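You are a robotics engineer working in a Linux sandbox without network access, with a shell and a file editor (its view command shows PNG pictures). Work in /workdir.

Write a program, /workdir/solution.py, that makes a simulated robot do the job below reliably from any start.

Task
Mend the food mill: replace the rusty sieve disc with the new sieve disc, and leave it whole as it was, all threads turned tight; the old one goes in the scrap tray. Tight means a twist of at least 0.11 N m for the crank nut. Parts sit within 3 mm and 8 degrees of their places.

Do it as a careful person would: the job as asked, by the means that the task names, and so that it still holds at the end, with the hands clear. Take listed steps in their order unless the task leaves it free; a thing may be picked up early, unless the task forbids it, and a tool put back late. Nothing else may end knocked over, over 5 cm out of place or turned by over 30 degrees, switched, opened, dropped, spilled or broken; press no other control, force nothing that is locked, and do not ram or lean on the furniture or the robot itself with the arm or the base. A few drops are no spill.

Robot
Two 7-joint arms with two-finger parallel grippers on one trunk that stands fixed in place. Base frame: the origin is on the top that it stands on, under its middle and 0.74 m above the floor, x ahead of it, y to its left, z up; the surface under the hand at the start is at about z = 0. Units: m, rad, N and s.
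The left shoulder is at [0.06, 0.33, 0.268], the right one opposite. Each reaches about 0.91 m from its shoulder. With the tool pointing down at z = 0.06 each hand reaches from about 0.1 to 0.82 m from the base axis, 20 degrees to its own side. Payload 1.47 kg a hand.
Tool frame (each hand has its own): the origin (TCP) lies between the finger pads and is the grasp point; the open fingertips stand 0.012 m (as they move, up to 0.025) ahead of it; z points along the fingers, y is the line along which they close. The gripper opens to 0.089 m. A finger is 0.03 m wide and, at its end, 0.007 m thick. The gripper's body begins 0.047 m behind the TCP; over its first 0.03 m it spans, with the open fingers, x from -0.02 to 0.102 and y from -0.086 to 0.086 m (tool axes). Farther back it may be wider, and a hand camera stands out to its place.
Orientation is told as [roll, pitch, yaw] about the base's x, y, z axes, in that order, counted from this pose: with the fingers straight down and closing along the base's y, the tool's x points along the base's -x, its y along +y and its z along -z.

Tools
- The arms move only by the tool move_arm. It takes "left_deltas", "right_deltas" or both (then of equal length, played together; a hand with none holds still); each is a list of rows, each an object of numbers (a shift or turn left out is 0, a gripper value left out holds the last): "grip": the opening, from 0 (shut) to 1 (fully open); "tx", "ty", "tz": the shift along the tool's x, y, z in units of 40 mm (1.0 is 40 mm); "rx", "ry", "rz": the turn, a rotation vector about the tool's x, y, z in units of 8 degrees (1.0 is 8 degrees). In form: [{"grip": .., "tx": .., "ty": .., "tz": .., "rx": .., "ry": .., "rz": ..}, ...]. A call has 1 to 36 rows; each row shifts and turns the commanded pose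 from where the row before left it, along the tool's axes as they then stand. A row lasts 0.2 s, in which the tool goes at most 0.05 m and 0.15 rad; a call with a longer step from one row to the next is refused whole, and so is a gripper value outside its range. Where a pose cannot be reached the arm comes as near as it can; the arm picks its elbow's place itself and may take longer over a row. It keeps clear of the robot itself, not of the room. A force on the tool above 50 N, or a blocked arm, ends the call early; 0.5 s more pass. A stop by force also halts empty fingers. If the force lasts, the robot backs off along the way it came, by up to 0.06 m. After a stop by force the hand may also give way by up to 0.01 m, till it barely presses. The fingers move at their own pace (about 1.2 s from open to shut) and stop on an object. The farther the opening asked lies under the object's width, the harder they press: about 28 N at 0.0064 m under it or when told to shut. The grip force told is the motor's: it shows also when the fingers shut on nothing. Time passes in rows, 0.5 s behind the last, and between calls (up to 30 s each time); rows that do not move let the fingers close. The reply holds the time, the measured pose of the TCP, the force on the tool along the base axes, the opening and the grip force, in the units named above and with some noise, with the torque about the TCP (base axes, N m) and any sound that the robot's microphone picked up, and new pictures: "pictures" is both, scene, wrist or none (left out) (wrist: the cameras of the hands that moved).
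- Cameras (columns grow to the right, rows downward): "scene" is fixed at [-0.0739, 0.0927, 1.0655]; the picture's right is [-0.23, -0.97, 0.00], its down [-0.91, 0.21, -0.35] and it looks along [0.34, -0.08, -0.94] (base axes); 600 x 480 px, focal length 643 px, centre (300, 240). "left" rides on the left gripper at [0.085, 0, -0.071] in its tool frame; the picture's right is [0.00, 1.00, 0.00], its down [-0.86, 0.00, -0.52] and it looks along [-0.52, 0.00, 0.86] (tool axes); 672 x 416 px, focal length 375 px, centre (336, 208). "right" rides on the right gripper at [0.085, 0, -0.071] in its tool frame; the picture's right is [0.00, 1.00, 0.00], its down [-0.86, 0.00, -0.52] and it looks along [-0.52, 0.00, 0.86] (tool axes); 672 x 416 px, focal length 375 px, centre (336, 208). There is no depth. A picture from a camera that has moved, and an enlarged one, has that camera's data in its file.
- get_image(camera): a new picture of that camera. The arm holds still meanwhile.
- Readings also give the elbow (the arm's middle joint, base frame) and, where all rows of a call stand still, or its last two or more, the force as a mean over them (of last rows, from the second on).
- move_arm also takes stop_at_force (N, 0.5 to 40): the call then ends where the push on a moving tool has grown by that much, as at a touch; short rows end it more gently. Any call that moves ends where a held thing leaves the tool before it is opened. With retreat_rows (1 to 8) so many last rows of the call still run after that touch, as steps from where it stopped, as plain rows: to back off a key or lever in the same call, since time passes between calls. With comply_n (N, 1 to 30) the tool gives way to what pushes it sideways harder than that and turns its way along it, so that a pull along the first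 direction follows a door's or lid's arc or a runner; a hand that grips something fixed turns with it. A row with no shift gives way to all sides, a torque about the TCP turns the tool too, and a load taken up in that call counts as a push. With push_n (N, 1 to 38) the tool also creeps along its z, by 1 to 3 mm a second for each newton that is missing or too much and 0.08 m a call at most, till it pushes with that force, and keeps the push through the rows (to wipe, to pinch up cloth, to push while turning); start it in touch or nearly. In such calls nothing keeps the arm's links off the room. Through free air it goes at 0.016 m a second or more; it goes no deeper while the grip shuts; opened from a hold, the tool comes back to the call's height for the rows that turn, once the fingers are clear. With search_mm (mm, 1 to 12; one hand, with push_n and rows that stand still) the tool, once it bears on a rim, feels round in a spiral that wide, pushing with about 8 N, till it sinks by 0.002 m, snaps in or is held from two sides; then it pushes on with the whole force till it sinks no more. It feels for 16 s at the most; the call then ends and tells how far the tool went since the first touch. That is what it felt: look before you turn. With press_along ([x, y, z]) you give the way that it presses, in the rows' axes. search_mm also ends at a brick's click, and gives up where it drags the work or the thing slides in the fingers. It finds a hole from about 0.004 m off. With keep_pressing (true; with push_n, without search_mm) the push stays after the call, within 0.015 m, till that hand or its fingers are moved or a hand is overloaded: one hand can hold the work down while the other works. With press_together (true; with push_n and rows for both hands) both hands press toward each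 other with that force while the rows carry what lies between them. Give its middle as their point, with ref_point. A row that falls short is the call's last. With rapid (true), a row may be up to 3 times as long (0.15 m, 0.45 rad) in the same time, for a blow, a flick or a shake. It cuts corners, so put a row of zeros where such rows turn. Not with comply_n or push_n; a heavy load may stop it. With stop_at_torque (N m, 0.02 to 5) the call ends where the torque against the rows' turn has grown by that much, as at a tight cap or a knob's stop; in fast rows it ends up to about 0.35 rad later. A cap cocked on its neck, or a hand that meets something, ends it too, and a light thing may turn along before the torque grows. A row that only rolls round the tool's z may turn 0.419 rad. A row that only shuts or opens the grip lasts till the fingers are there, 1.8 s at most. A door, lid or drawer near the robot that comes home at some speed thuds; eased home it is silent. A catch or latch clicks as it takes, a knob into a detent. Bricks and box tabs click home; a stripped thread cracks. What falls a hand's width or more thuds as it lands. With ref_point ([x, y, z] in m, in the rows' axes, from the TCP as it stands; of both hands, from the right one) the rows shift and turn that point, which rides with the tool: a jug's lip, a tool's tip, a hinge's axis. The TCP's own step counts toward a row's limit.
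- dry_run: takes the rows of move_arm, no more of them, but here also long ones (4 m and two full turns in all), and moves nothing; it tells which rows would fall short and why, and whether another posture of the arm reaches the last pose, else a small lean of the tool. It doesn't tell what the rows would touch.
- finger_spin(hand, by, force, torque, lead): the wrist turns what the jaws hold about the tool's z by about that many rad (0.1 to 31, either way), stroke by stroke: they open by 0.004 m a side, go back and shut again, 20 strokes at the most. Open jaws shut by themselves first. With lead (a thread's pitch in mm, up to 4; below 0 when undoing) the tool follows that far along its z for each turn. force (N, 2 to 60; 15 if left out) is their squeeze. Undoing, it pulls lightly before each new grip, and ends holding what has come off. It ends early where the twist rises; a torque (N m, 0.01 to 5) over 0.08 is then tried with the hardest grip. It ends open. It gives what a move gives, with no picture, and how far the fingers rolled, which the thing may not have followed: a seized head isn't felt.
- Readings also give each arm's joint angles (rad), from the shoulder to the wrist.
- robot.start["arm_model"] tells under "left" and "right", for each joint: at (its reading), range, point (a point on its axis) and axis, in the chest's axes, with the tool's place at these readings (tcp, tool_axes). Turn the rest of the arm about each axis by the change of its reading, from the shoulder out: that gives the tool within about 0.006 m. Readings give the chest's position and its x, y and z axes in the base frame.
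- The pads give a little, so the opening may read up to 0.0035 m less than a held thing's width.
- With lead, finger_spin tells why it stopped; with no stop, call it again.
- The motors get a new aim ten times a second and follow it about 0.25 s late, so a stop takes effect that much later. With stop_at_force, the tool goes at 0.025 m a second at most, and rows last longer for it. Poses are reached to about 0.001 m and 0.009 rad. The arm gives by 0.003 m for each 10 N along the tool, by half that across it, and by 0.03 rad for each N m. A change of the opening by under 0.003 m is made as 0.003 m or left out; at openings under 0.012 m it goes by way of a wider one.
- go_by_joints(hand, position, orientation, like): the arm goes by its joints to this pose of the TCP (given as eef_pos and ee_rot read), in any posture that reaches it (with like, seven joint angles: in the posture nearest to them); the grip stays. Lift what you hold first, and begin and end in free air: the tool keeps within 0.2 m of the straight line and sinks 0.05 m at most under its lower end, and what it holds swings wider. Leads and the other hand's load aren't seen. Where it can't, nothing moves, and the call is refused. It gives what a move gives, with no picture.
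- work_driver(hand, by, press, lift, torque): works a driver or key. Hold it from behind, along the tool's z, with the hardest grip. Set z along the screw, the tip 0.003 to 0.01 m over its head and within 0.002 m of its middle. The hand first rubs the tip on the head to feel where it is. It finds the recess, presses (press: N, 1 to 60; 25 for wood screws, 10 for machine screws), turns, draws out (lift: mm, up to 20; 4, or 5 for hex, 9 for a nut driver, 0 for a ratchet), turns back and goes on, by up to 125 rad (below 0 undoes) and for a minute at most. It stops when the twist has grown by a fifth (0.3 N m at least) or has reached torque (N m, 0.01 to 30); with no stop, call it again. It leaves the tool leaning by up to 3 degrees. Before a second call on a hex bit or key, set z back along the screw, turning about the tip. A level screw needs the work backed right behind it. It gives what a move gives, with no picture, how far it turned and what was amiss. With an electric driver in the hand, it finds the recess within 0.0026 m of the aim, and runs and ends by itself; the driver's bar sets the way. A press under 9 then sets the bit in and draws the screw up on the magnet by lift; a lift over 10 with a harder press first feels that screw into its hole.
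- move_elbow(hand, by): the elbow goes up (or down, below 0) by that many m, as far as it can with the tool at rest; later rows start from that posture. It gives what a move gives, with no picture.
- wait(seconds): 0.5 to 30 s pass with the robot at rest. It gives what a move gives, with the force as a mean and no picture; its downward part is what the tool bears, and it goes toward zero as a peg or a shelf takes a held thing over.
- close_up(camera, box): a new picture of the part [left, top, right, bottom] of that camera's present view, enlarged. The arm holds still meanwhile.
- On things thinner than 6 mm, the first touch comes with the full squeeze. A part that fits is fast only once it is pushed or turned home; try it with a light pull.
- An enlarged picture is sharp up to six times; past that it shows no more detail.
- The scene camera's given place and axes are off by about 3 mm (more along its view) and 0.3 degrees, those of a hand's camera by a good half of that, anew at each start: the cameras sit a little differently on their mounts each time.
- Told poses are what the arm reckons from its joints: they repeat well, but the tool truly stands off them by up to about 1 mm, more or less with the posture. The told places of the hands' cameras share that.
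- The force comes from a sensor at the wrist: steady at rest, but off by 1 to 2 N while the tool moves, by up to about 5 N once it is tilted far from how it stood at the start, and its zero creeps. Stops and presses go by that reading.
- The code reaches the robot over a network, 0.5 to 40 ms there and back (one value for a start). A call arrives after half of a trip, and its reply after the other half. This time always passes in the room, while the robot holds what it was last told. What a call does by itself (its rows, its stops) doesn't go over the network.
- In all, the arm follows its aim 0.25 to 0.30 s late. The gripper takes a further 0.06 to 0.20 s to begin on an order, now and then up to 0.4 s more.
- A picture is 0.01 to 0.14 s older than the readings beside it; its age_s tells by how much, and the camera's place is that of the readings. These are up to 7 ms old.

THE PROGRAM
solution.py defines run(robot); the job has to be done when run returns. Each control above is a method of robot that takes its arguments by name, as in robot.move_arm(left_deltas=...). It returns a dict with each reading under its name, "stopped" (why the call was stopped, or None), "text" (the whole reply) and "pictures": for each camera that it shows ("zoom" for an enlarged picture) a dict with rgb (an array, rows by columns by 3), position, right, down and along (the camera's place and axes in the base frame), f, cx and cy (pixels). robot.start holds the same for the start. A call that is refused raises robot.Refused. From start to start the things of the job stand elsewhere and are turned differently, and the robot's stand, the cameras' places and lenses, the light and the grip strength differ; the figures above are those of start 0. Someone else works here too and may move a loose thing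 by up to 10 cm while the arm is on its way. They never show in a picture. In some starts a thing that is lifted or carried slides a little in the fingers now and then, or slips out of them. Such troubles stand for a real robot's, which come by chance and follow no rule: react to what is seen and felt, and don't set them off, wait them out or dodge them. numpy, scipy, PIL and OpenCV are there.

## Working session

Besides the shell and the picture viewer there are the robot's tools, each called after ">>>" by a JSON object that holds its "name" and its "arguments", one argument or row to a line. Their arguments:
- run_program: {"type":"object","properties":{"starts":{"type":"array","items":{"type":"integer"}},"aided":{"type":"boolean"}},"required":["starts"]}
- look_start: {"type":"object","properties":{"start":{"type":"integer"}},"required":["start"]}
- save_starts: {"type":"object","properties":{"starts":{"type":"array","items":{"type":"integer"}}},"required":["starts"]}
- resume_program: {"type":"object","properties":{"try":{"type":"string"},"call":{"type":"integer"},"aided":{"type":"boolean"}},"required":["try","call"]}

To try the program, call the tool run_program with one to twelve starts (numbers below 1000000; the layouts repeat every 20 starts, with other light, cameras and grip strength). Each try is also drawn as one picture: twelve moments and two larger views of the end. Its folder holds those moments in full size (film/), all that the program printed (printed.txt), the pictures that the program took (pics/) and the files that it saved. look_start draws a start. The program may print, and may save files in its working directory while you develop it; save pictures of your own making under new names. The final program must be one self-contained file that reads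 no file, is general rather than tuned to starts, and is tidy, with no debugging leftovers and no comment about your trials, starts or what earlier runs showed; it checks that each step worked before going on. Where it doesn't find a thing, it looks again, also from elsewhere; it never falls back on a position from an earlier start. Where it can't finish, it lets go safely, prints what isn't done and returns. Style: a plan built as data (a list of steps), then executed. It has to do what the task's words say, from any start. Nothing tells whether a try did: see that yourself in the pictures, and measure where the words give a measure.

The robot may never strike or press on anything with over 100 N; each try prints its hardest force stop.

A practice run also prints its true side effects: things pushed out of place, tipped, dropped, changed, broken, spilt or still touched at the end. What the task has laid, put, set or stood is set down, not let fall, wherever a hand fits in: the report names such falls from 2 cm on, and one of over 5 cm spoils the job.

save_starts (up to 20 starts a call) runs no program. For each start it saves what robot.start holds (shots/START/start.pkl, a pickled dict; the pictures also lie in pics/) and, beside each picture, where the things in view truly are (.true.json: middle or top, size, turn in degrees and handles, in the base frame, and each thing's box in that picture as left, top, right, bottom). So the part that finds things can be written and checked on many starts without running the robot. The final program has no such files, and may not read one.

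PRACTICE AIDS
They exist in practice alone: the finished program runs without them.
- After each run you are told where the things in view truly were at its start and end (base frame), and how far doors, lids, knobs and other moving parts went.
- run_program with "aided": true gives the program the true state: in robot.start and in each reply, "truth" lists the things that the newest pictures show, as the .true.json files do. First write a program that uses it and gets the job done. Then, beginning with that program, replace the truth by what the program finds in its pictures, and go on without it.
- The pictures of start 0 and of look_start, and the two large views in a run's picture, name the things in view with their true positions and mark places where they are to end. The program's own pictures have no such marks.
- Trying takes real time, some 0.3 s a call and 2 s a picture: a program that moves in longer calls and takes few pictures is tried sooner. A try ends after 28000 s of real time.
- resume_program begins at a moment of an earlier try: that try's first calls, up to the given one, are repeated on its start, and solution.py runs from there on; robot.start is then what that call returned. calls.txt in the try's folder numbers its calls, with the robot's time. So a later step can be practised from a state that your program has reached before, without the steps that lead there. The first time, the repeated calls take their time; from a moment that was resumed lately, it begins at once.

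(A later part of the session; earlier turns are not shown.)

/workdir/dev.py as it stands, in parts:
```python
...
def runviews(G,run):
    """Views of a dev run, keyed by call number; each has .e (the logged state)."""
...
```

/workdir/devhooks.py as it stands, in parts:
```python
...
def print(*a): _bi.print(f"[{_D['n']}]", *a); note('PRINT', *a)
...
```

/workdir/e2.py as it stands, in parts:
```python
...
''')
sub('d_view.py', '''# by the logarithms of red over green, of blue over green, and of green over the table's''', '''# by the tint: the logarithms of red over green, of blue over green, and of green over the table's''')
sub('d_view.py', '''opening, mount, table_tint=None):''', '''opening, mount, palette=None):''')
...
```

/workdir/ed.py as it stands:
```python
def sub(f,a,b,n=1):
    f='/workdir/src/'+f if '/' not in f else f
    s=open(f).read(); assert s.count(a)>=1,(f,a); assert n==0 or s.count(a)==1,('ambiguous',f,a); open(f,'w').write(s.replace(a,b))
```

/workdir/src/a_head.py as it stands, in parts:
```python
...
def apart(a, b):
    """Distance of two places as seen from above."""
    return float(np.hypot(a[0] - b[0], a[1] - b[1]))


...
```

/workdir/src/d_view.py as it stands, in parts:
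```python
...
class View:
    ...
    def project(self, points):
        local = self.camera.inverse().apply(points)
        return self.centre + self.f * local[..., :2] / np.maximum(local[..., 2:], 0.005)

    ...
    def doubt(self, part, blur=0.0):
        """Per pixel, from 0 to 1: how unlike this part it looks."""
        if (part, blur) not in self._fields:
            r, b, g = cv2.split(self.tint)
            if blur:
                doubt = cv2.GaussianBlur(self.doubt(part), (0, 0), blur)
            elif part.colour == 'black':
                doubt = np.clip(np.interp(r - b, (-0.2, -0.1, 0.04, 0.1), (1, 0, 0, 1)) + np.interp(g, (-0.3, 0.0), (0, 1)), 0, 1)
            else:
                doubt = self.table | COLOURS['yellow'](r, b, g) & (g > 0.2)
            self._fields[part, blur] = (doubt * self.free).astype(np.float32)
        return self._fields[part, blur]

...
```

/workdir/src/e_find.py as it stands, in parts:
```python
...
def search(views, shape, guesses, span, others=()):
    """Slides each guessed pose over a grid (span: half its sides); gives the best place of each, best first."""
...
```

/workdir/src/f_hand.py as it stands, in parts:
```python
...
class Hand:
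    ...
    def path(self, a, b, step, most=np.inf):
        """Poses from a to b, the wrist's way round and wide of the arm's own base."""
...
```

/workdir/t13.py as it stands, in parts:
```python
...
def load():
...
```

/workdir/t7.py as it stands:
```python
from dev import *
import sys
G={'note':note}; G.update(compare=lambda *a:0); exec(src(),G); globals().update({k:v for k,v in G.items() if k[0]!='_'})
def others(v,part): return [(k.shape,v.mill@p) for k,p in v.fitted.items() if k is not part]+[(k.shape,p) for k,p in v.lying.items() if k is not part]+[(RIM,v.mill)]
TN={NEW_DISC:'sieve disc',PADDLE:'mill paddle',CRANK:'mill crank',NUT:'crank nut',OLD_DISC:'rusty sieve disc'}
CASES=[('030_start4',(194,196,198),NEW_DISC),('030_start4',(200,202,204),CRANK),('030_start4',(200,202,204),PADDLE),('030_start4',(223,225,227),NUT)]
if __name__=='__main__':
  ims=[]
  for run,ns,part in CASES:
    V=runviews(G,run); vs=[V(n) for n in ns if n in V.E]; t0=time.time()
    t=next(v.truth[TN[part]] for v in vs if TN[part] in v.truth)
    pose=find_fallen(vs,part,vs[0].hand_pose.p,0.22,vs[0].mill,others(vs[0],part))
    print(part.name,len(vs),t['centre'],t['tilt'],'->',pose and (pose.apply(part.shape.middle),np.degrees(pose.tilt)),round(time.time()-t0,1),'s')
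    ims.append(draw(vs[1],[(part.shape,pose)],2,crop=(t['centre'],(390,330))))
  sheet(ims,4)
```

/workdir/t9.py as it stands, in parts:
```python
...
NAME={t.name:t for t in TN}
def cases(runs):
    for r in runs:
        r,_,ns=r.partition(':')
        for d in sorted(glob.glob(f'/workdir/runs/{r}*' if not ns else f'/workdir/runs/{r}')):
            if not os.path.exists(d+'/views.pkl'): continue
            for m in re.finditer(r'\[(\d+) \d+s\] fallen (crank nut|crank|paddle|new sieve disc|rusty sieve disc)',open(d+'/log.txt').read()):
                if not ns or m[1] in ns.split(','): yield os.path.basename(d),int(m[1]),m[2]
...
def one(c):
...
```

View /workdir/a.png

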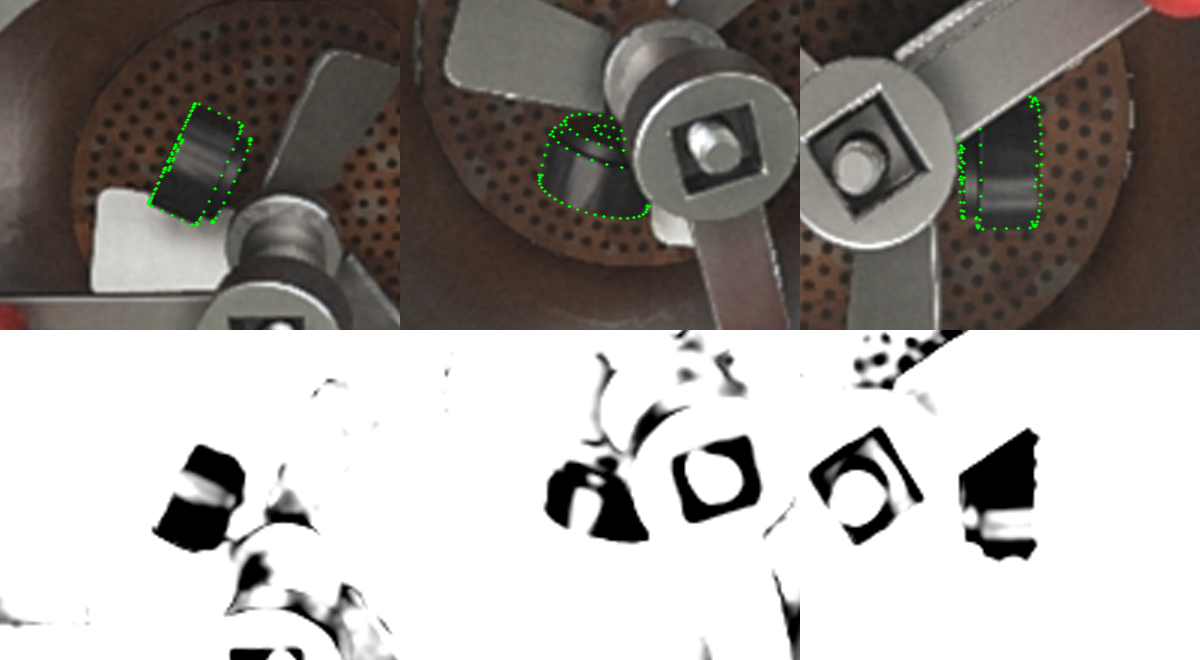

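```bash
cd /workdir && cat > t23.py <<'EOF'
# summary of find_fallen over logged searches in which the truth was within reach of the view:  t23.py part=nut out=file runs...
from t9 import *
opt=dict(a.split('=') for a in sys.argv[1:] if '=' in a)
C=[]
for c in cases([a for a in sys.argv[1:] if '=' not in a]):
    if c[2]!=opt['part']: continue
    L=pickle.load(open(f'runs/{c[0]}/views.pkl','rb')); es=[e for e in L if e['n']<=c[1]][-3:]
    t=next((e['truth'][TN[NAME[c[2]]]] for e in es if TN[NAME[c[2]]] in e['truth']),None)
    if t is None or apart(t['centre'],es[-1]['pose'][0])>0.2: continue
    if 'bowl' in opt and t['centre'][2]<0.03: continue
    if len([f for f in glob.glob(f'runs/{c[0]}/pics/*.png')])<len([e for e in L if e['n']<=c[1]])+4: continue
    C.append(c)
seen={}; C=[c for c in C if seen.setdefault(c[0],[]).append(0) or len(seen[c[0]])<=int(opt.get('max',99))]
def safe(c):
    try: return one(c)[0]
    except Exception as e: return f'{c} error {e!r}'
with mp.Pool(2) as p: R=p.map(safe,C,1)
open(opt['out'],'w').write('\n'.join(R)+'\n')
ok=sum(bool(re.search(r'err (\d+)',r)) and int(re.search(r'err (\d+)',r)[1])<=10 for r in R); none=sum('-> none' in r for r in R)
print(len(R),'cases; right',ok,'none',none,'wrong',len(R)-ok-none)
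EOF
export OMP_NUM_THREADS=1 OPENBLAS_NUM_THREADS=1; time python3 t23.py "part=crank nut" out=n0.txt max=6 046 048; cut -c1-170 n0.txt
```

```text
72 cases; right 65 none 6 wrong 1
046_23 117 crank z0.24 d0.02 t90 -> none | [1487, 110] 9s 0.00x14@(0.287,-0.196,0.016)/96 -0.60x18@(0.295,-0.189,0.016)/96 -0.60x18@(0.301,-0.182,0.016)/96
046_23 124 crank z0.42 d0.02 t90 -> none | [917, 107] 9s 0.04x248@(0.234,-0.060,0.046)/88 0.02x256@(0.244,-0.047,0.051)/88 -0.04x190@(0.245,-0.047,0.039)/91
046_23 130 crank z0.42 d0.13 t90 -> err 100 | [1672, 235] 16s 0.19x144@(0.307,-0.129,0.017)/100 0.13x142@(0.305,-0.112,0.013)/77 0.08x144@(0.303,-0.124,0.017)/104
046_23 136 crank z0.24 d0.01 t90 -> err 3 | [1482, 107] 9s 0.20x258@(0.245,-0.047,0.050)/88 0.12x312@(0.234,-0.058,0.045)/75 -0.60x18@(0.312,-0.154,0.016)/96
046_23 168 crank z0.24 d0.01 t90 -> none | [2588, 120] 9s -0.33x14@(0.487,-0.020,0.012)/54 0.10x278@(0.248,-0.045,0.048)/100 0.10x288@(0.236,-0.058,0.045)/72
046_23 237 crank z0.24 d0.01 t90 -> err 3 | [936, 148] 9s 0.18x274@(0.245,-0.046,0.048)/91 0.09x294@(0.234,-0.060,0.050)/78 -0.54x108@(0.396,-0.263,0.011)/66
046_25 109 crank z0.24 d0.05 t90 -> err 2 | [5143, 196] 9s 0.32x262@(0.367,-0.032,0.049)/89 0.21x282@(0.359,-0.050,0.050)/89 0.16x332@(0.367,-0.046,0.043)/41
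046_25 159 crank z0.24 d0.01 t0 -> err 2 | [69, 257] 15s 0.72x310@(0.402,-0.372,0.000)/2 0.51x374@(0.401,-0.371,0.019)/178 0.00x0@(0.399,-0.065,0.109)/0
046_25 180 crank z0.24 d0.04 t55 -> err 2 | [3806, 81] 8s 0.34x354@(0.342,-0.041,0.044)/55 0.21x372@(0.356,-0.045,0.055)/135 0.01x6@(0.326,-0.043,0.014)/90
046_25 218 crank z0.24 d0.01 t55 -> err 2 | [2792, 57] 7s 0.31x350@(0.342,-0.041,0.044)/55 0.22x360@(0.356,-0.044,0.055)/133 -0.48x50@(0.326,-0.040,0.014)/88
046_25 256 crank z0.24 d0.01 t55 -> err 1 | [549, 69] 7s 0.31x346@(0.344,-0.038,0.044)/55 0.22x350@(0.357,-0.043,0.055)/131 0.00x10@(0.539,-0.048,0.016)/97
046_25 290 crank z0.24 d0.0 t0 -> err 2 | [40, 260] 5s 0.73x316@(0.200,-0.080,0.001)/3 0.54x364@(0.200,-0.079,0.019)/176 0.00x0@(0.395,-0.153,0.123)/128
046_28 114 crank z0.24 d0.05 t180 -> err 3 | [3463, 166] 9s 0.45x332@(0.355,-0.229,0.033)/4 0.41x356@(0.354,-0.229,0.051)/173 -0.09x30@(0.559,-0.207,0.022)/127
046_28 120 crank z0.24 d0.0 t180 -> err 1 | [4430, 158] 8s 0.54x336@(0.353,-0.233,0.034)/12 0.48x360@(0.354,-0.229,0.053)/176 -0.33x52@(0.546,-0.176,0.010)/53
046_28 166 crank z0.24 d0.0 t180 -> err 0 | [3226, 192] 7s 0.50x362@(0.354,-0.229,0.053)/175 0.53x318@(0.353,-0.230,0.033)/2 -0.49x46@(0.547,-0.198,0.010)/53
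046_28 199 crank z0.24 d0.0 t180 -> err 2 | [1374, 172] 6s 0.51x332@(0.354,-0.230,0.033)/1 0.46x382@(0.354,-0.229,0.052)/178 -0.28x8@(0.563,-0.297,0.021)/121
046_28 264 crank z0.24 d0.01 t90 -> err 1 | [0, 217] 3s 0.41x286@(0.189,-0.596,0.015)/91 0.23x292@(0.172,-0.602,0.015)/90 0.00x0@(0.385,-0.196,0.109)/0
046_28 292 crank z0.24 d0.01 t0 -> err 1 | [0, 254] 3s 0.74x312@(0.188,-0.599,0.001)/1 0.54x370@(0.187,-0.599,0.020)/177 0.00x0@(0.385,-0.196,0.109)/0
046_29 114 crank z0.24 d0.03 t43 -> err 1 | [2069, 59] 7s 0.33x348@(0.262,-0.100,0.043)/44 0.25x366@(0.271,-0.093,0.057)/149 0.24x322@(0.268,-0.097,0.036)/9
046_29 169 crank z0.24 d0.01 t43 -> err 1 | [1592, 91] 7s 0.35x360@(0.262,-0.100,0.042)/42 0.25x376@(0.271,-0.093,0.056)/147 -0.85x28@(0.487,-0.061,0.020)/113
046_29 208 crank z0.24 d0.0 t0 -> err 1 | [0, 264] 3s 0.70x322@(0.468,-0.396,0.000)/2 0.50x362@(0.468,-0.395,0.019)/177 0.00x0@(0.311,-0.070,0.109)/0
046_29 273 crank z0.24 d0.05 t42 -> err 2 | [2107, 166] 7s 0.49x372@(0.363,-0.096,0.043)/41 0.32x380@(0.355,-0.088,0.057)/149 -0.11x20@(0.359,-0.092,0.022)/139
046_29 323 crank z0.24 d0.01 t42 -> err 2 | [1712, 113] 7s 0.51x342@(0.363,-0.095,0.043)/41 0.35x366@(0.355,-0.088,0.057)/149 -0.31x10@(0.473,-0.099,0.014)/79
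046_29 349 crank z0.24 d0.01 t42 -> err 1 | [1603, 92] 6s 0.54x356@(0.363,-0.095,0.043)/40 0.35x362@(0.355,-0.088,0.057)/147 -0.14x52@(0.489,-0.088,0.017)/98
046_31 111 crank z0.24 d0.04 t55 -> err 3 | [3904, 93] 8s 0.33x344@(0.262,-0.009,0.045)/56 0.30x338@(0.266,0.007,0.052)/119 0.00x0@(0.303,-0.113,0.012)/69
046_31 166 crank z0.24 d0.01 t55 -> err 2 | [3622, 107] 7s 0.36x342@(0.262,-0.009,0.045)/57 0.31x340@(0.265,0.007,0.054)/119 0.24x300@(0.263,-0.006,0.034)/16
046_31 205 crank z0.24 d0.01 t55 -> err 2 | [525, 179] 7s 0.35x338@(0.263,-0.009,0.046)/57 0.24x388@(0.263,0.001,0.059)/171 0.23x360@(0.264,0.006,0.056)/129
046_31 238 crank z0.24 d0.01 t0 -> err 1 | [0, 246] 3s 0.69x332@(0.332,-0.445,0.001)/2 0.50x368@(0.332,-0.444,0.020)/178 0.00x0@(0.251,-0.037,0.109)/0
046_31 305 crank z0.24 d0.07 t90 -> err 1 | [3105, 90] 7s 0.20x250@(0.288,-0.071,0.051)/94 0.15x270@(0.276,-0.059,0.044)/72 0.03x132@(0.265,-0.068,0.037)/91
046_31 311 crank z0.24 d0.01 t90 -> err 2 | [4290, 140] 7s 0.27x280@(0.289,-0.072,0.052)/101 0.21x286@(0.273,-0.058,0.048)/81 0.03x12@(0.328,-0.270,0.020)/114
046_34 110 crank z0.24 d0.02 t90 -> err 1 | [2761, 49] 7s 0.21x274@(0.225,-0.016,0.048)/89 0.01x14@(0.213,0.032,0.018)/105 0.01x22@(0.213,0.015,0.014)/77
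046_34 117 crank z0.42 d0.02 t90 -> none | [3431, 127] 7s -0.09x26@(-0.072,-0.002,0.019)/124 -0.08x46@(-0.058,-0.001,0.010)/56 -0.22x36@(-0.056,0.014,0.022)/149
046_34 123 crank z0.42 d0.16 t90 -> err 1 | [3526, 203] 8s 0.21x308@(0.222,-0.016,0.050)/92 0.19x268@(0.227,0.002,0.049)/81 0.09x258@(0.341,-0.067,0.014)/87
046_34 132 crank z0.24 d0.01 t90 -> err 1 | [2346, 38] 7s 0.19x278@(0.225,-0.016,0.048)/89 0.12x282@(0.226,0.003,0.048)/82 -0.38x76@(0.204,0.015,0.014)/82
046_34 260 crank z0.24 d0.01 t90 -> err 1 | [2448, 52] 7s 0.18x264@(0.225,-0.016,0.049)/89 0.06x290@(0.213,-0.004,0.061)/103 -0.09x114@(0.198,0.020,0.014)/81
046_34 267 crank z0.42 d0.01 t90 -> none | [3447, 145] 7s 0.10x262@(0.224,-0.015,0.048)/87 0.05x248@(0.226,0.002,0.047)/89 -0.34x68@(-0.073,0.011,0.022)/123
048_28 117 crank z0.24 d0.05 t90 -> err 2 | [2697, 182] 8s 0.31x278@(0.338,-0.225,0.049)/87 0.26x310@(0.355,-0.219,0.048)/85 -0.09x28@(0.559,-0.203,0.021)/127
048_28 161 crank z0.24 d0.01 t90 -> err 3 | [1461, 165] 8s 0.30x274@(0.338,-0.225,0.048)/83 0.19x288@(0.355,-0.219,0.048)/85 -0.32x70@(0.558,-0.193,0.021)/129
048_28 196 crank z0.24 d0.0 t90 -> err 2 | [496, 183] 7s 0.26x280@(0.337,-0.225,0.050)/89 0.17x262@(0.353,-0.219,0.050)/92 -0.35x56@(0.546,-0.197,0.010)/50
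048_28 212 crank z0.24 d0.0 t55 -> err 2 | [660, 182] 6s 0.38x350@(0.331,-0.225,0.044)/55 0.23x364@(0.345,-0.221,0.054)/135 -0.72x42@(0.546,-0.128,0.010)/57
048_28 225 crank z0.24 d0.01 t55 -> err 2 | [648, 181] 6s 0.36x352@(0.331,-0.224,0.045)/55 0.20x364@(0.345,-0.221,0.055)/133 0.00x0@(0.461,-0.243,0.014)/84
048_28 252 crank z0.24 d0.0 t0 -> err 2 | [0, 269] 3s 0.74x322@(0.181,-0.580,0.002)/1 0.54x368@(0.180,-0.580,0.021)/178 0.00x0@(0.385,-0.197,0.109)/0
048_32 117 crank z0.24 d0.04 t56 -> err 2 | [2047, 130] 8s 0.39x346@(0.360,-0.088,0.045)/56 0.24x380@(0.373,-0.082,0.055)/134 -0.21x36@(0.555,0.006,0.019)/109
048_32 173 crank z0.24 d0.01 t56 -> err 2 | [1292, 234] 7s 0.37x364@(0.360,-0.089,0.045)/57 0.23x362@(0.373,-0.083,0.054)/132 -0.24x14@(0.538,0.001,0.013)/68
048_32 212 crank z0.24 d0.01 t56 -> err 2 | [666, 209] 6s 0.32x354@(0.360,-0.088,0.045)/56 0.19x368@(0.372,-0.083,0.056)/130 -0.86x22@(0.538,-0.017,0.013)/65
048_32 245 crank z0.24 d0.0 t0 -> err 1 | [7, 215] 5s 0.68x310@(0.199,-0.060,0.002)/2 0.46x350@(0.199,-0.059,0.021)/177 -0.56x24@(0.401,-0.044,0.110)/1
048_32 311 crank z0.24 d0.02 t90 -> err 1 | [1077, 126] 8s 0.17x222@(0.407,-0.024,0.051)/98 0.10x166@(0.410,-0.024,0.040)/99 0.04x188@(0.403,-0.009,0.038)/80
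048_32 344 crank z0.24 d0.01 t0 -> err 2 | [7, 206] 13s 0.74x326@(0.374,-0.348,0.002)/2 0.53x364@(0.374,-0.347,0.021)/178 0.00x0@(0.398,-0.044,0.109)/0
048_34 121 crank z0.24 d0.02 t0 -> err 1 | [1956, 30] 7s 0.55x298@(0.243,-0.026,0.036)/10 0.37x312@(0.242,-0.023,0.054)/167 -0.57x118@(0.405,0.204,0.022)/128
048_34 176 crank z0.24 d0.0 t0 -> err 1 | [1651, 59] 7s 0.48x314@(0.242,-0.027,0.036)/12 0.27x324@(0.243,-0.023,0.053)/168 -0.58x64@(0.346,-0.068,0.014)/84
048_34 220 crank z0.24 d0.0 t0 -> err 1 | [495, 40] 6s 0.56x316@(0.243,-0.024,0.035)/1 0.36x364@(0.243,-0.023,0.054)/180 -0.59x76@(0.358,-0.080,0.016)/94
048_34 326 crank z0.24 d0.02 t90 -> err 0 | [1853, 55] 8s 0.22x268@(0.248,-0.003,0.049)/92 0.14x298@(0.237,-0.016,0.048)/77 0.06x270@(0.247,-0.003,0.057)/94
048_34 366 crank z0.24 d0.01 t90 -> err 1 | [1550, 95] 8s 0.24x276@(0.248,-0.003,0.049)/94 -0.31x0@(0.490,-0.196,0.010)/52 0.13x308@(0.237,-0.016,0.044)/76
048_34 411 crank z0.24 d0.01 t90 -> err 0 | [339, 50] 6s 0.21x288@(0.248,-0.003,0.050)/93 0.15x316@(0.237,-0.016,0.045)/77 -0.60x12@(0.326,-0.072,0.014)/84
048_36 117 crank z0.24 d0.04 t0 -> err 1 | [3618, 250] 9s 0.49x268@(0.350,-0.233,0.037)/9 0.33x282@(0.352,-0.232,0.056)/173 -0.70x34@(0.518,-0.233,0.012)/65
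048_36 162 crank z0.24 d0.0 t0 -> err 1 | [3885, 163] 7s 0.54x334@(0.352,-0.233,0.036)/2 0.34x384@(0.352,-0.232,0.055)/177 -0.35x68@(0.530,-0.273,0.020)/123
048_36 195 crank z0.24 d0.0 t0 -> err 1 | [1405, 205] 6s 0.62x320@(0.352,-0.234,0.036)/9 0.39x370@(0.352,-0.232,0.055)/177 -0.41x64@(0.531,-0.267,0.020)/123
048_36 293 crank z0.24 d0.02 t90 -> err 1 | [2432, 201] 8s 0.26x284@(0.401,-0.154,0.051)/90 -0.28x14@(0.540,-0.150,0.016)/97 -0.24x34@(0.540,-0.141,0.016)/96
048_36 336 crank z0.24 d0.01 t90 -> err 2 | [2858, 203] 6s 0.28x292@(0.401,-0.154,0.051)/90 -0.28x16@(0.522,-0.159,0.014)/79 -0.22x26@(0.539,-0.160,0.017)/101
048_36 380 crank z0.24 d0.01 t90 -> err 1 | [585, 177] 6s 0.23x274@(0.401,-0.154,0.050)/89 0.07x290@(0.393,-0.139,0.051)/91 -0.26x90@(0.536,-0.217,0.018)/107
048_37 126 crank z0.24 d0.03 t90 -> err 0 | [1300, 72] 7s 0.26x310@(0.177,-0.051,0.049)/90 0.17x288@(0.192,-0.062,0.050)/97 0.03x96@(-0.077,-0.023,0.014)/78
048_37 176 crank z0.24 d0.01 t90 -> err 1 | [759, 58] 6s 0.25x300@(0.177,-0.051,0.048)/87 0.13x288@(0.191,-0.061,0.050)/94 0.10x92@(-0.075,0.001,0.018)/98
048_37 215 crank z0.24 d0.01 t90 -> err 1 | [321, 69] 6s 0.23x290@(0.177,-0.051,0.049)/87 0.15x256@(0.191,-0.062,0.047)/96 0.06x86@(-0.080,0.001,0.017)/99
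048_37 222 crank z0.42 d0.01 t90 -> none | [413, 160] 7s 0.02x14@(-0.113,0.038,0.021)/120 0.04x26@(-0.098,0.037,0.013)/60 0.13x250@(0.177,-0.052,0.049)/85
048_37 229 crank z0.24 d0.01 t90 -> err 2 | [319, 51] 6s 0.27x278@(0.178,-0.051,0.047)/86 0.14x284@(0.193,-0.064,0.047)/89 0.04x92@(-0.072,0.002,0.018)/104
048_37 252 crank z0.24 d0.01 t90 -> err 2 | [317, 53] 6s 0.22x278@(0.178,-0.052,0.048)/82 0.14x298@(0.192,-0.063,0.047)/85 0.07x88@(-0.079,0.003,0.018)/106
048_39 126 crank z0.24 d0.05 t0 -> err 1 | [3722, 85] 8s 0.54x322@(0.204,-0.052,0.034)/3 0.33x380@(0.203,-0.053,0.053)/172 -0.08x76@(0.291,-0.113,0.017)/101
048_39 132 crank z0.24 d0.0 t0 -> err 0 | [2178, 59] 7s 0.56x332@(0.204,-0.052,0.035)/2 0.37x372@(0.204,-0.053,0.055)/177 -0.60x12@(0.294,-0.136,0.016)/96
048_39 185 crank z0.24 d0.0 t0 -> err 1 | [1751, 65] 7s 0.52x330@(0.204,-0.052,0.035)/3 0.30x360@(0.204,-0.053,0.054)/177 0.00x0@(0.270,-0.141,0.014)/83
048_39 226 crank z0.24 d0.0 t0 -> err 1 | [600, 70] 6s 0.54x326@(0.203,-0.053,0.034)/4 0.32x378@(0.202,-0.054,0.053)/178 0.00x0@(0.267,-0.146,0.014)/84
048_39 307 crank z0.24 d0.07 t0 -> err 1 | [0, 206] 3s 0.65x326@(0.257,-0.618,-0.001)/3 0.47x370@(0.256,-0.618,0.019)/176 0.00x0@(0.190,-0.100,0.109)/0
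048_39 326 crank z0.24 d0.0 t0 -> err 1 | [0, 154] 3s 0.65x322@(0.256,-0.618,-0.000)/0 0.51x370@(0.256,-0.617,0.018)/179 0.00x0@(0.190,-0.100,0.109)/0
real	5m24.944s
user	10m7.405s
sys	0m4.946s
```

```bash
cd /workdir && cat > e3.py <<'EOF'
from ed import sub
sub('d_view.py', '''            elif part.colour == 'black':
                doubt = np.clip(np.interp(r - b, (-0.2, -0.1, 0.04, 0.1), (1, 0, 0, 1)) + np.interp(g, (-0.3, 0.0), (0, 1)), 0, 1)
''', '''            elif part.colour == 'black':
                without_glints = cv2.morphologyEx(g, cv2.MORPH_OPEN, cv2.getStructuringElement(cv2.MORPH_ELLIPSE, (13, 13)))
                lightness = np.interp(without_glints, (-0.3, 0.0), (0, 1)) + np.interp(g, (0.5, 0.8), (0, 1))
                doubt = np.clip(np.interp(r - b, (-0.2, -0.1, 0.04, 0.1), (1, 0, 0, 1)) + lightness, 0, 1)
''')
EOF
python3 e3.py; export OMP_NUM_THREADS=1 OPENBLAS_NUM_THREADS=1; python3 t22.py; python3 - <<'EOF'
import sys; sys.path.insert(0,'/workdir')
from t7 import *
V=runviews(G,'048_start34')
for n in (623,625,628):
    v=V(n); c=v.project(np.array([0.2025,-0.0546,0.0486+0.012])).round().astype(int)
    w=v.tint[c[1]-8:c[1]+9,c[0]-8:c[0]+9]; print(n,'g max',w[...,2].max().round(2),'min',w[...,2].min().round(2),'r-b',np.percentile(w[...,0]-w[...,1],[5,50,95]).round(2))
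EOF
```

```text
{'name': 'crank nut', 'centre': [0.202, -0.055, 0.049], 'size': [0.03, 0.03, 0.017], 'yaw': -30.0, 'tilt': 90, 'foot_top_z': [0.029, 0.068]}
     . near crank 0.808 [222.3825 -33.8251  96.2853] -88.19 [ 1.6356 10.4783 -0.    ] 1
     . near paddle 0.694 [221.7355 -34.5022  36.    ] -89.097 [0. 0. 0.] 1
((np.float64(0.22173063084037004), np.float64(228.0)), np.float64(0.3069381098822894), np.float64(0.13652315179845065), np.float64(330.0)) [ 0.2025 -0.0546  0.0486]
((np.float64(0.017863687807788034), np.float64(246.0)), np.float64(0.06914470337060537), np.float64(-0.0334173277550293), np.float64(150.0)) [ 0.2024 -0.0544  0.0504]
((np.float64(0.010210413379328598), np.float64(224.0)), np.float64(0.02239366556916919), np.float64(-0.0019728388105119815), np.float64(315.0)) [ 0.2029 -0.055   0.0482]
((np.float64(0.0023648191152549347), np.float64(240.0)), np.float64(0.009041149781002261), np.float64(-0.004311511550492392), np.float64(165.0)) [ 0.2024 -0.0545  0.0499]
857 near true 160
623 g max 0.02 min -0.93 r-b [-0.03  0.01  0.04]
625 g max 0.15 min -0.88 r-b [-0.02  0.01  0.06]
628 g max 0.07 min -0.85 r-b [-0.03  0.    0.03]
```

View /workdir/a.png

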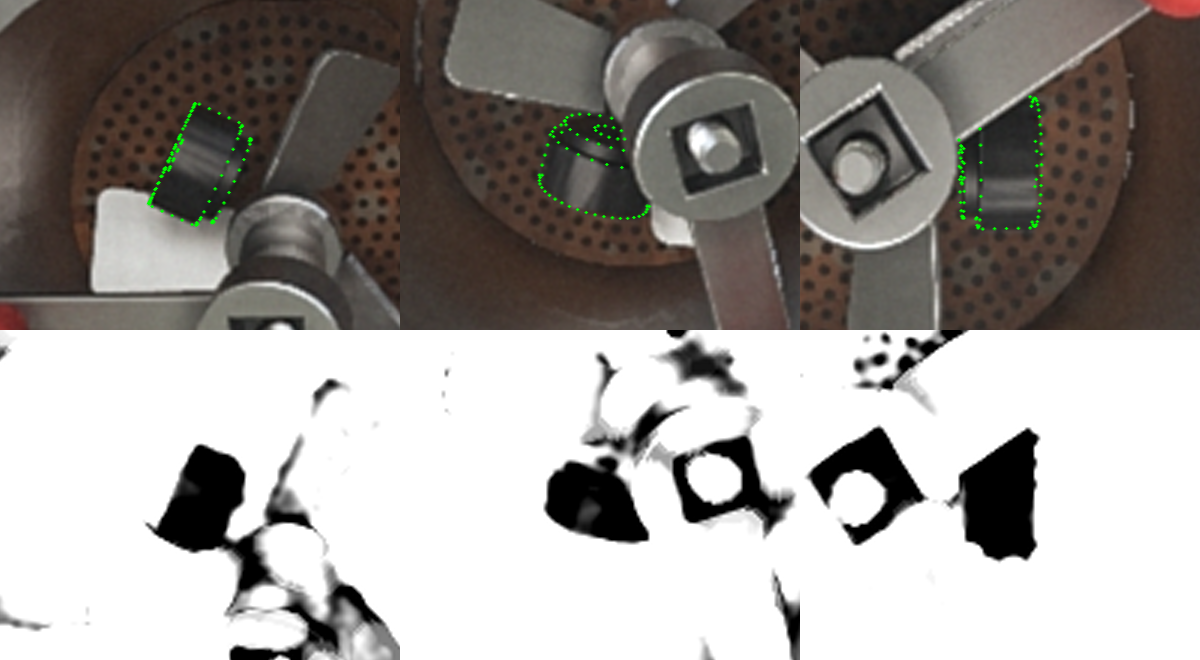

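```bash
cd /workdir && sed -i 's/np.interp(g, (0.5, 0.8), (0, 1))/np.interp(g, (0.2, 0.5), (0, 1))/' src/d_view.py && export OMP_NUM_THREADS=1 OPENBLAS_NUM_THREADS=1; time python3 t23.py "part=crank nut" out=n1.txt max=6 046 048; paste -d'|' <(sed 's/| \[.*s / /' n0.txt | awk '{print $1,$2,$4,$6,$8,$9,$10}' | cut -c1-48) <(sed 's/.*-> //; s/| \[.*s / /' n1.txt | cut -c1-100) | grep "t90\|t55"; python3 t9.py 048_start34:628,635,641,647,655,669,735,763 | cut -c1-170
```

```text
72 cases; right 68 none 3 wrong 1
046_23 117 z0.24 t90 none 0.00x14@(0.287,-0.196,|err 2  0.16x266@(0.246,-0.047,0.049)/90 -0.29x16@(0.302,-0.180,0.016)/95 -0.52x16@(0.297,-0.188,0.01
046_23 124 z0.42 t90 none 0.04x248@(0.234,-0.060|none  0.10x178@(0.234,-0.060,0.035)/87 0.02x204@(0.246,-0.047,0.038)/91 0.03x238@(0.234,-0.060,0.043
046_23 130 z0.42 t90 err 100 0.19x144@(0.307,-0.|err 100  0.25x148@(0.308,-0.130,0.017)/100 0.21x140@(0.305,-0.112,0.013)/77 0.12x154@(0.304,-0.126,0
046_23 136 z0.24 t90 err 3 0.20x258@(0.245,-0.04|err 3  0.25x270@(0.245,-0.047,0.049)/88 0.15x296@(0.234,-0.060,0.044)/77 -0.05x16@(0.312,-0.154,0.01
046_23 168 z0.24 t90 none -0.33x14@(0.487,-0.020|err 2  0.19x292@(0.245,-0.046,0.050)/91 -0.31x20@(0.501,-0.021,0.021)/126 0.10x276@(0.236,-0.058,0.0
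046_23 237 z0.24 t90 err 3 0.18x274@(0.245,-0.04|err 3  0.21x254@(0.245,-0.047,0.049)/89 0.14x286@(0.234,-0.060,0.042)/77 0.06x266@(0.234,-0.060,0.05
046_25 109 z0.24 t90 err 2 0.32x262@(0.367,-0.03|err 2  0.30x266@(0.368,-0.031,0.050)/90 0.21x278@(0.359,-0.050,0.050)/89 0.15x324@(0.369,-0.047,0.03
046_25 180 z0.24 t55 err 2 0.34x354@(0.342,-0.04|err 2  0.35x350@(0.342,-0.041,0.044)/56 0.20x374@(0.356,-0.045,0.055)/135 0.01x8@(0.337,-0.029,0.014
046_25 218 z0.24 t55 err 2 0.31x350@(0.342,-0.04|err 2  0.30x348@(0.342,-0.041,0.044)/55 0.21x366@(0.356,-0.044,0.055)/133 -0.43x48@(0.336,-0.028,0.0
046_25 256 z0.24 t55 err 1 0.31x346@(0.344,-0.03|err 1  0.33x342@(0.344,-0.038,0.044)/55 0.22x356@(0.357,-0.043,0.055)/131 -0.16x22@(0.351,-0.033,0.0
046_28 264 z0.24 t90 err 1 0.41x286@(0.189,-0.59|err 1  0.42x280@(0.189,-0.596,0.015)/91 0.28x280@(0.172,-0.602,0.015)/90 0.00x0@(0.385,-0.196,0.109)
046_31 111 z0.24 t55 err 3 0.33x344@(0.262,-0.00|err 3  0.33x340@(0.262,-0.009,0.045)/56 0.27x324@(0.265,0.007,0.054)/118 0.00x0@(0.309,-0.109,0.011)
046_31 166 z0.24 t55 err 2 0.36x342@(0.262,-0.00|err 2  0.34x348@(0.263,-0.009,0.045)/59 0.34x344@(0.265,0.007,0.052)/118 0.24x322@(0.260,-0.002,0.03
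046_31 205 z0.24 t55 err 2 0.35x338@(0.263,-0.00|err 1  0.34x346@(0.262,-0.009,0.044)/57 0.23x386@(0.264,0.006,0.056)/129 0.22x376@(0.263,0.001,0.059
046_31 305 z0.24 t90 err 1 0.20x250@(0.288,-0.07|err 1  0.21x254@(0.288,-0.071,0.050)/92 0.15x272@(0.275,-0.060,0.047)/73 0.05x204@(0.266,-0.069,0.04
046_31 311 z0.24 t90 err 2 0.27x280@(0.289,-0.07|err 2  0.27x288@(0.289,-0.072,0.052)/101 0.19x300@(0.274,-0.061,0.049)/79 0.19x134@(0.343,-0.045,0.0
046_34 110 z0.24 t90 err 1 0.21x274@(0.225,-0.01|err 1  0.23x270@(0.225,-0.016,0.048)/88 0.00x12@(0.216,0.010,0.014)/87 0.13x304@(0.227,0.002,0.051)/
046_34 117 z0.42 t90 none -0.09x26@(-0.072,-0.00|none  0.13x266@(0.225,-0.015,0.052)/85 -0.08x24@(0.306,-0.136,0.017)/106 -0.15x26@(0.293,-0.125,0.01
046_34 123 z0.42 t90 err 1 0.21x308@(0.222,-0.01|err 1  0.22x304@(0.224,-0.016,0.051)/92 0.16x260@(0.341,-0.067,0.014)/88 0.13x260@(0.220,-0.018,0.04
046_34 132 z0.24 t90 err 1 0.19x278@(0.225,-0.01|err 1  0.25x274@(0.225,-0.016,0.048)/89 0.17x288@(0.227,0.002,0.050)/82 0.07x250@(0.227,-0.013,0.040
046_34 260 z0.24 t90 err 1 0.18x264@(0.225,-0.01|err 1  0.24x276@(0.225,-0.016,0.048)/90 0.11x276@(0.213,-0.004,0.062)/103 0.09x288@(0.227,0.002,0.04
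046_34 267 z0.42 t90 none 0.10x262@(0.224,-0.015|none  0.00x0@(0.271,-0.133,0.013)/73 0.00x0@(0.280,-0.147,0.018)/107 0.02x22@(-0.097,0.014,0.012)/55
048_28 117 z0.24 t90 err 2 0.31x278@(0.338,-0.22|err 2  0.32x294@(0.337,-0.225,0.049)/88 0.24x306@(0.356,-0.219,0.049)/88 -0.09x28@(0.559,-0.201,0.02
048_28 161 z0.24 t90 err 3 0.30x274@(0.338,-0.22|err 2  0.31x270@(0.337,-0.225,0.050)/90 0.23x298@(0.355,-0.219,0.049)/84 -0.32x64@(0.559,-0.187,0.02
048_28 196 z0.24 t90 err 2 0.26x280@(0.337,-0.22|err 2  0.29x280@(0.337,-0.225,0.050)/89 0.18x274@(0.353,-0.219,0.050)/93 -0.29x70@(0.558,-0.190,0.02
048_28 212 z0.24 t55 err 2 0.38x350@(0.331,-0.22|err 2  0.38x354@(0.331,-0.225,0.044)/55 0.23x360@(0.345,-0.221,0.054)/135 -0.68x42@(0.547,-0.144,0.0
048_28 225 z0.24 t55 err 2 0.36x352@(0.331,-0.22|err 2  0.36x346@(0.331,-0.224,0.045)/55 0.21x362@(0.345,-0.221,0.055)/133 -0.56x8@(0.462,-0.245,0.01
048_32 311 z0.24 t90 err 1 0.17x222@(0.407,-0.02|err 1  0.21x232@(0.407,-0.022,0.049)/91 0.03x146@(0.410,-0.024,0.038)/97 0.05x228@(0.399,-0.009,0.05
048_34 326 z0.24 t90 err 0 0.22x268@(0.248,-0.00|err 2  0.25x258@(0.248,-0.003,0.047)/91 0.16x298@(0.236,-0.016,0.047)/78 -0.35x48@(0.352,-0.099,0.01
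048_34 366 z0.24 t90 err 1 0.24x276@(0.248,-0.00|err 1  0.28x280@(0.248,-0.003,0.049)/95 0.16x270@(0.236,-0.017,0.049)/93 -0.31x0@(0.490,-0.196,0.010
048_34 411 z0.24 t90 err 0 0.21x288@(0.248,-0.00|err 1  0.25x272@(0.248,-0.003,0.048)/94 0.17x310@(0.236,-0.016,0.045)/77 0.00x2@(0.338,-0.085,0.016)
048_36 293 z0.24 t90 err 1 0.26x284@(0.401,-0.15|err 1  0.24x290@(0.401,-0.154,0.051)/90 -0.35x2@(0.524,-0.139,0.015)/83 -0.35x2@(0.541,-0.139,0.017)
048_36 336 z0.24 t90 err 2 0.28x292@(0.401,-0.15|err 2  0.28x286@(0.401,-0.154,0.051)/90 -0.02x60@(0.539,-0.171,0.017)/101 -0.23x26@(0.539,-0.154,0.0
048_36 380 z0.24 t90 err 1 0.23x274@(0.401,-0.15|err 1  0.23x276@(0.401,-0.154,0.050)/89 0.08x300@(0.393,-0.139,0.051)/91 -0.39x74@(0.536,-0.214,0.01
048_37 126 z0.24 t90 err 0 0.26x310@(0.177,-0.05|err 0  0.26x310@(0.177,-0.051,0.049)/90 0.22x274@(0.192,-0.063,0.050)/106 0.11x88@(-0.082,0.007,0.01
048_37 176 z0.24 t90 err 1 0.25x300@(0.177,-0.05|err 1  0.26x292@(0.177,-0.051,0.048)/87 0.24x292@(0.192,-0.063,0.048)/86 0.09x94@(-0.069,-0.013,0.01
048_37 215 z0.24 t90 err 1 0.23x290@(0.177,-0.05|err 1  0.27x298@(0.178,-0.052,0.048)/85 0.15x276@(0.191,-0.061,0.050)/94 0.09x98@(-0.068,-0.012,0.01
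048_37 222 z0.42 t90 none 0.02x14@(-0.113,0.038,|err 8  0.17x248@(0.179,-0.052,0.040)/81 0.13x258@(0.177,-0.051,0.051)/86 0.09x100@(-0.092,-0.010,0.0
048_37 229 z0.24 t90 err 2 0.27x278@(0.178,-0.05|err 1  0.26x294@(0.177,-0.051,0.048)/88 0.14x280@(0.193,-0.064,0.047)/89 0.07x90@(-0.068,0.004,0.020
048_37 252 z0.24 t90 err 2 0.22x278@(0.178,-0.05|err 1  0.25x282@(0.177,-0.051,0.049)/89 0.15x270@(0.193,-0.062,0.047)/100 0.11x94@(-0.080,0.002,0.01
0 048_34 628 crank z0.24 d0.05 t90 -> err 1 | [857, 109] 8s 0.19x250@(0.206,-0.048,0.048)/89 0.09x110@(-0.068,-0.012,0.014)/89 0.03x108@(-0.086,-0.010,0.017)/97
1 048_34 635 crank z0.42 d0.05 t90 -> none | [971, 128] 7s -0.00x0@(-0.099,0.002,0.013)/61 -0.00x2@(-0.114,0.002,0.021)/119 0.01x10@(-0.059,-0.003,0.010)/59
2 048_34 641 crank z0.42 d0.2 t90 -> none | [2212, 149] 7s 0.13x150@(0.243,-0.068,0.027)/66 0.12x108@(0.226,-0.068,0.032)/111 0.09x236@(0.313,-0.040,0.014)/96
3 048_34 647 crank z0.42 d0.32 t90 -> none | [896, 162] 6s 0.03x70@(0.240,-0.059,0.034)/82 0.04x140@(0.242,-0.066,0.042)/78 -0.05x82@(0.225,-0.067,0.040)/95
4 048_34 655 crank z0.42 d0.42 t90 -> err 122 | [170, 139] 6s 0.16x136@(0.323,-0.035,0.018)/107 -0.82x0@(0.212,0.072,0.076)/98 -0.68x0@(0.210,0.068,0.066)/99
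5 048_34 669 crank z0.42 d0.53 t90 -> err 799 | [16, 620] 5s 0.17x120@(0.802,0.481,0.018)/109 0.16x118@(0.802,0.517,0.018)/110 0.00x0@(0.222,-0.034,0.109)/0
6 048_34 735 crank z0.42 d0.2 t90 -> err 121 | [3202, 445] 8s 0.17x228@(0.312,-0.028,0.012)/88 0.16x244@(0.317,-0.042,0.016)/96 -1.20x72@(0.213,0.074,0.071)/108
7 048_34 763 crank z0.42 d0.53 t90 -> none | [10, 491] 5s 0.00x0@(0.223,-0.035,0.109)/0 0.00x0@(0.223,-0.035,0.126)/180 0.06x22@(0.295,-0.063,0.057)/75
real	5m50.503s
user	10m54.956s
sys	0m5.200s
```

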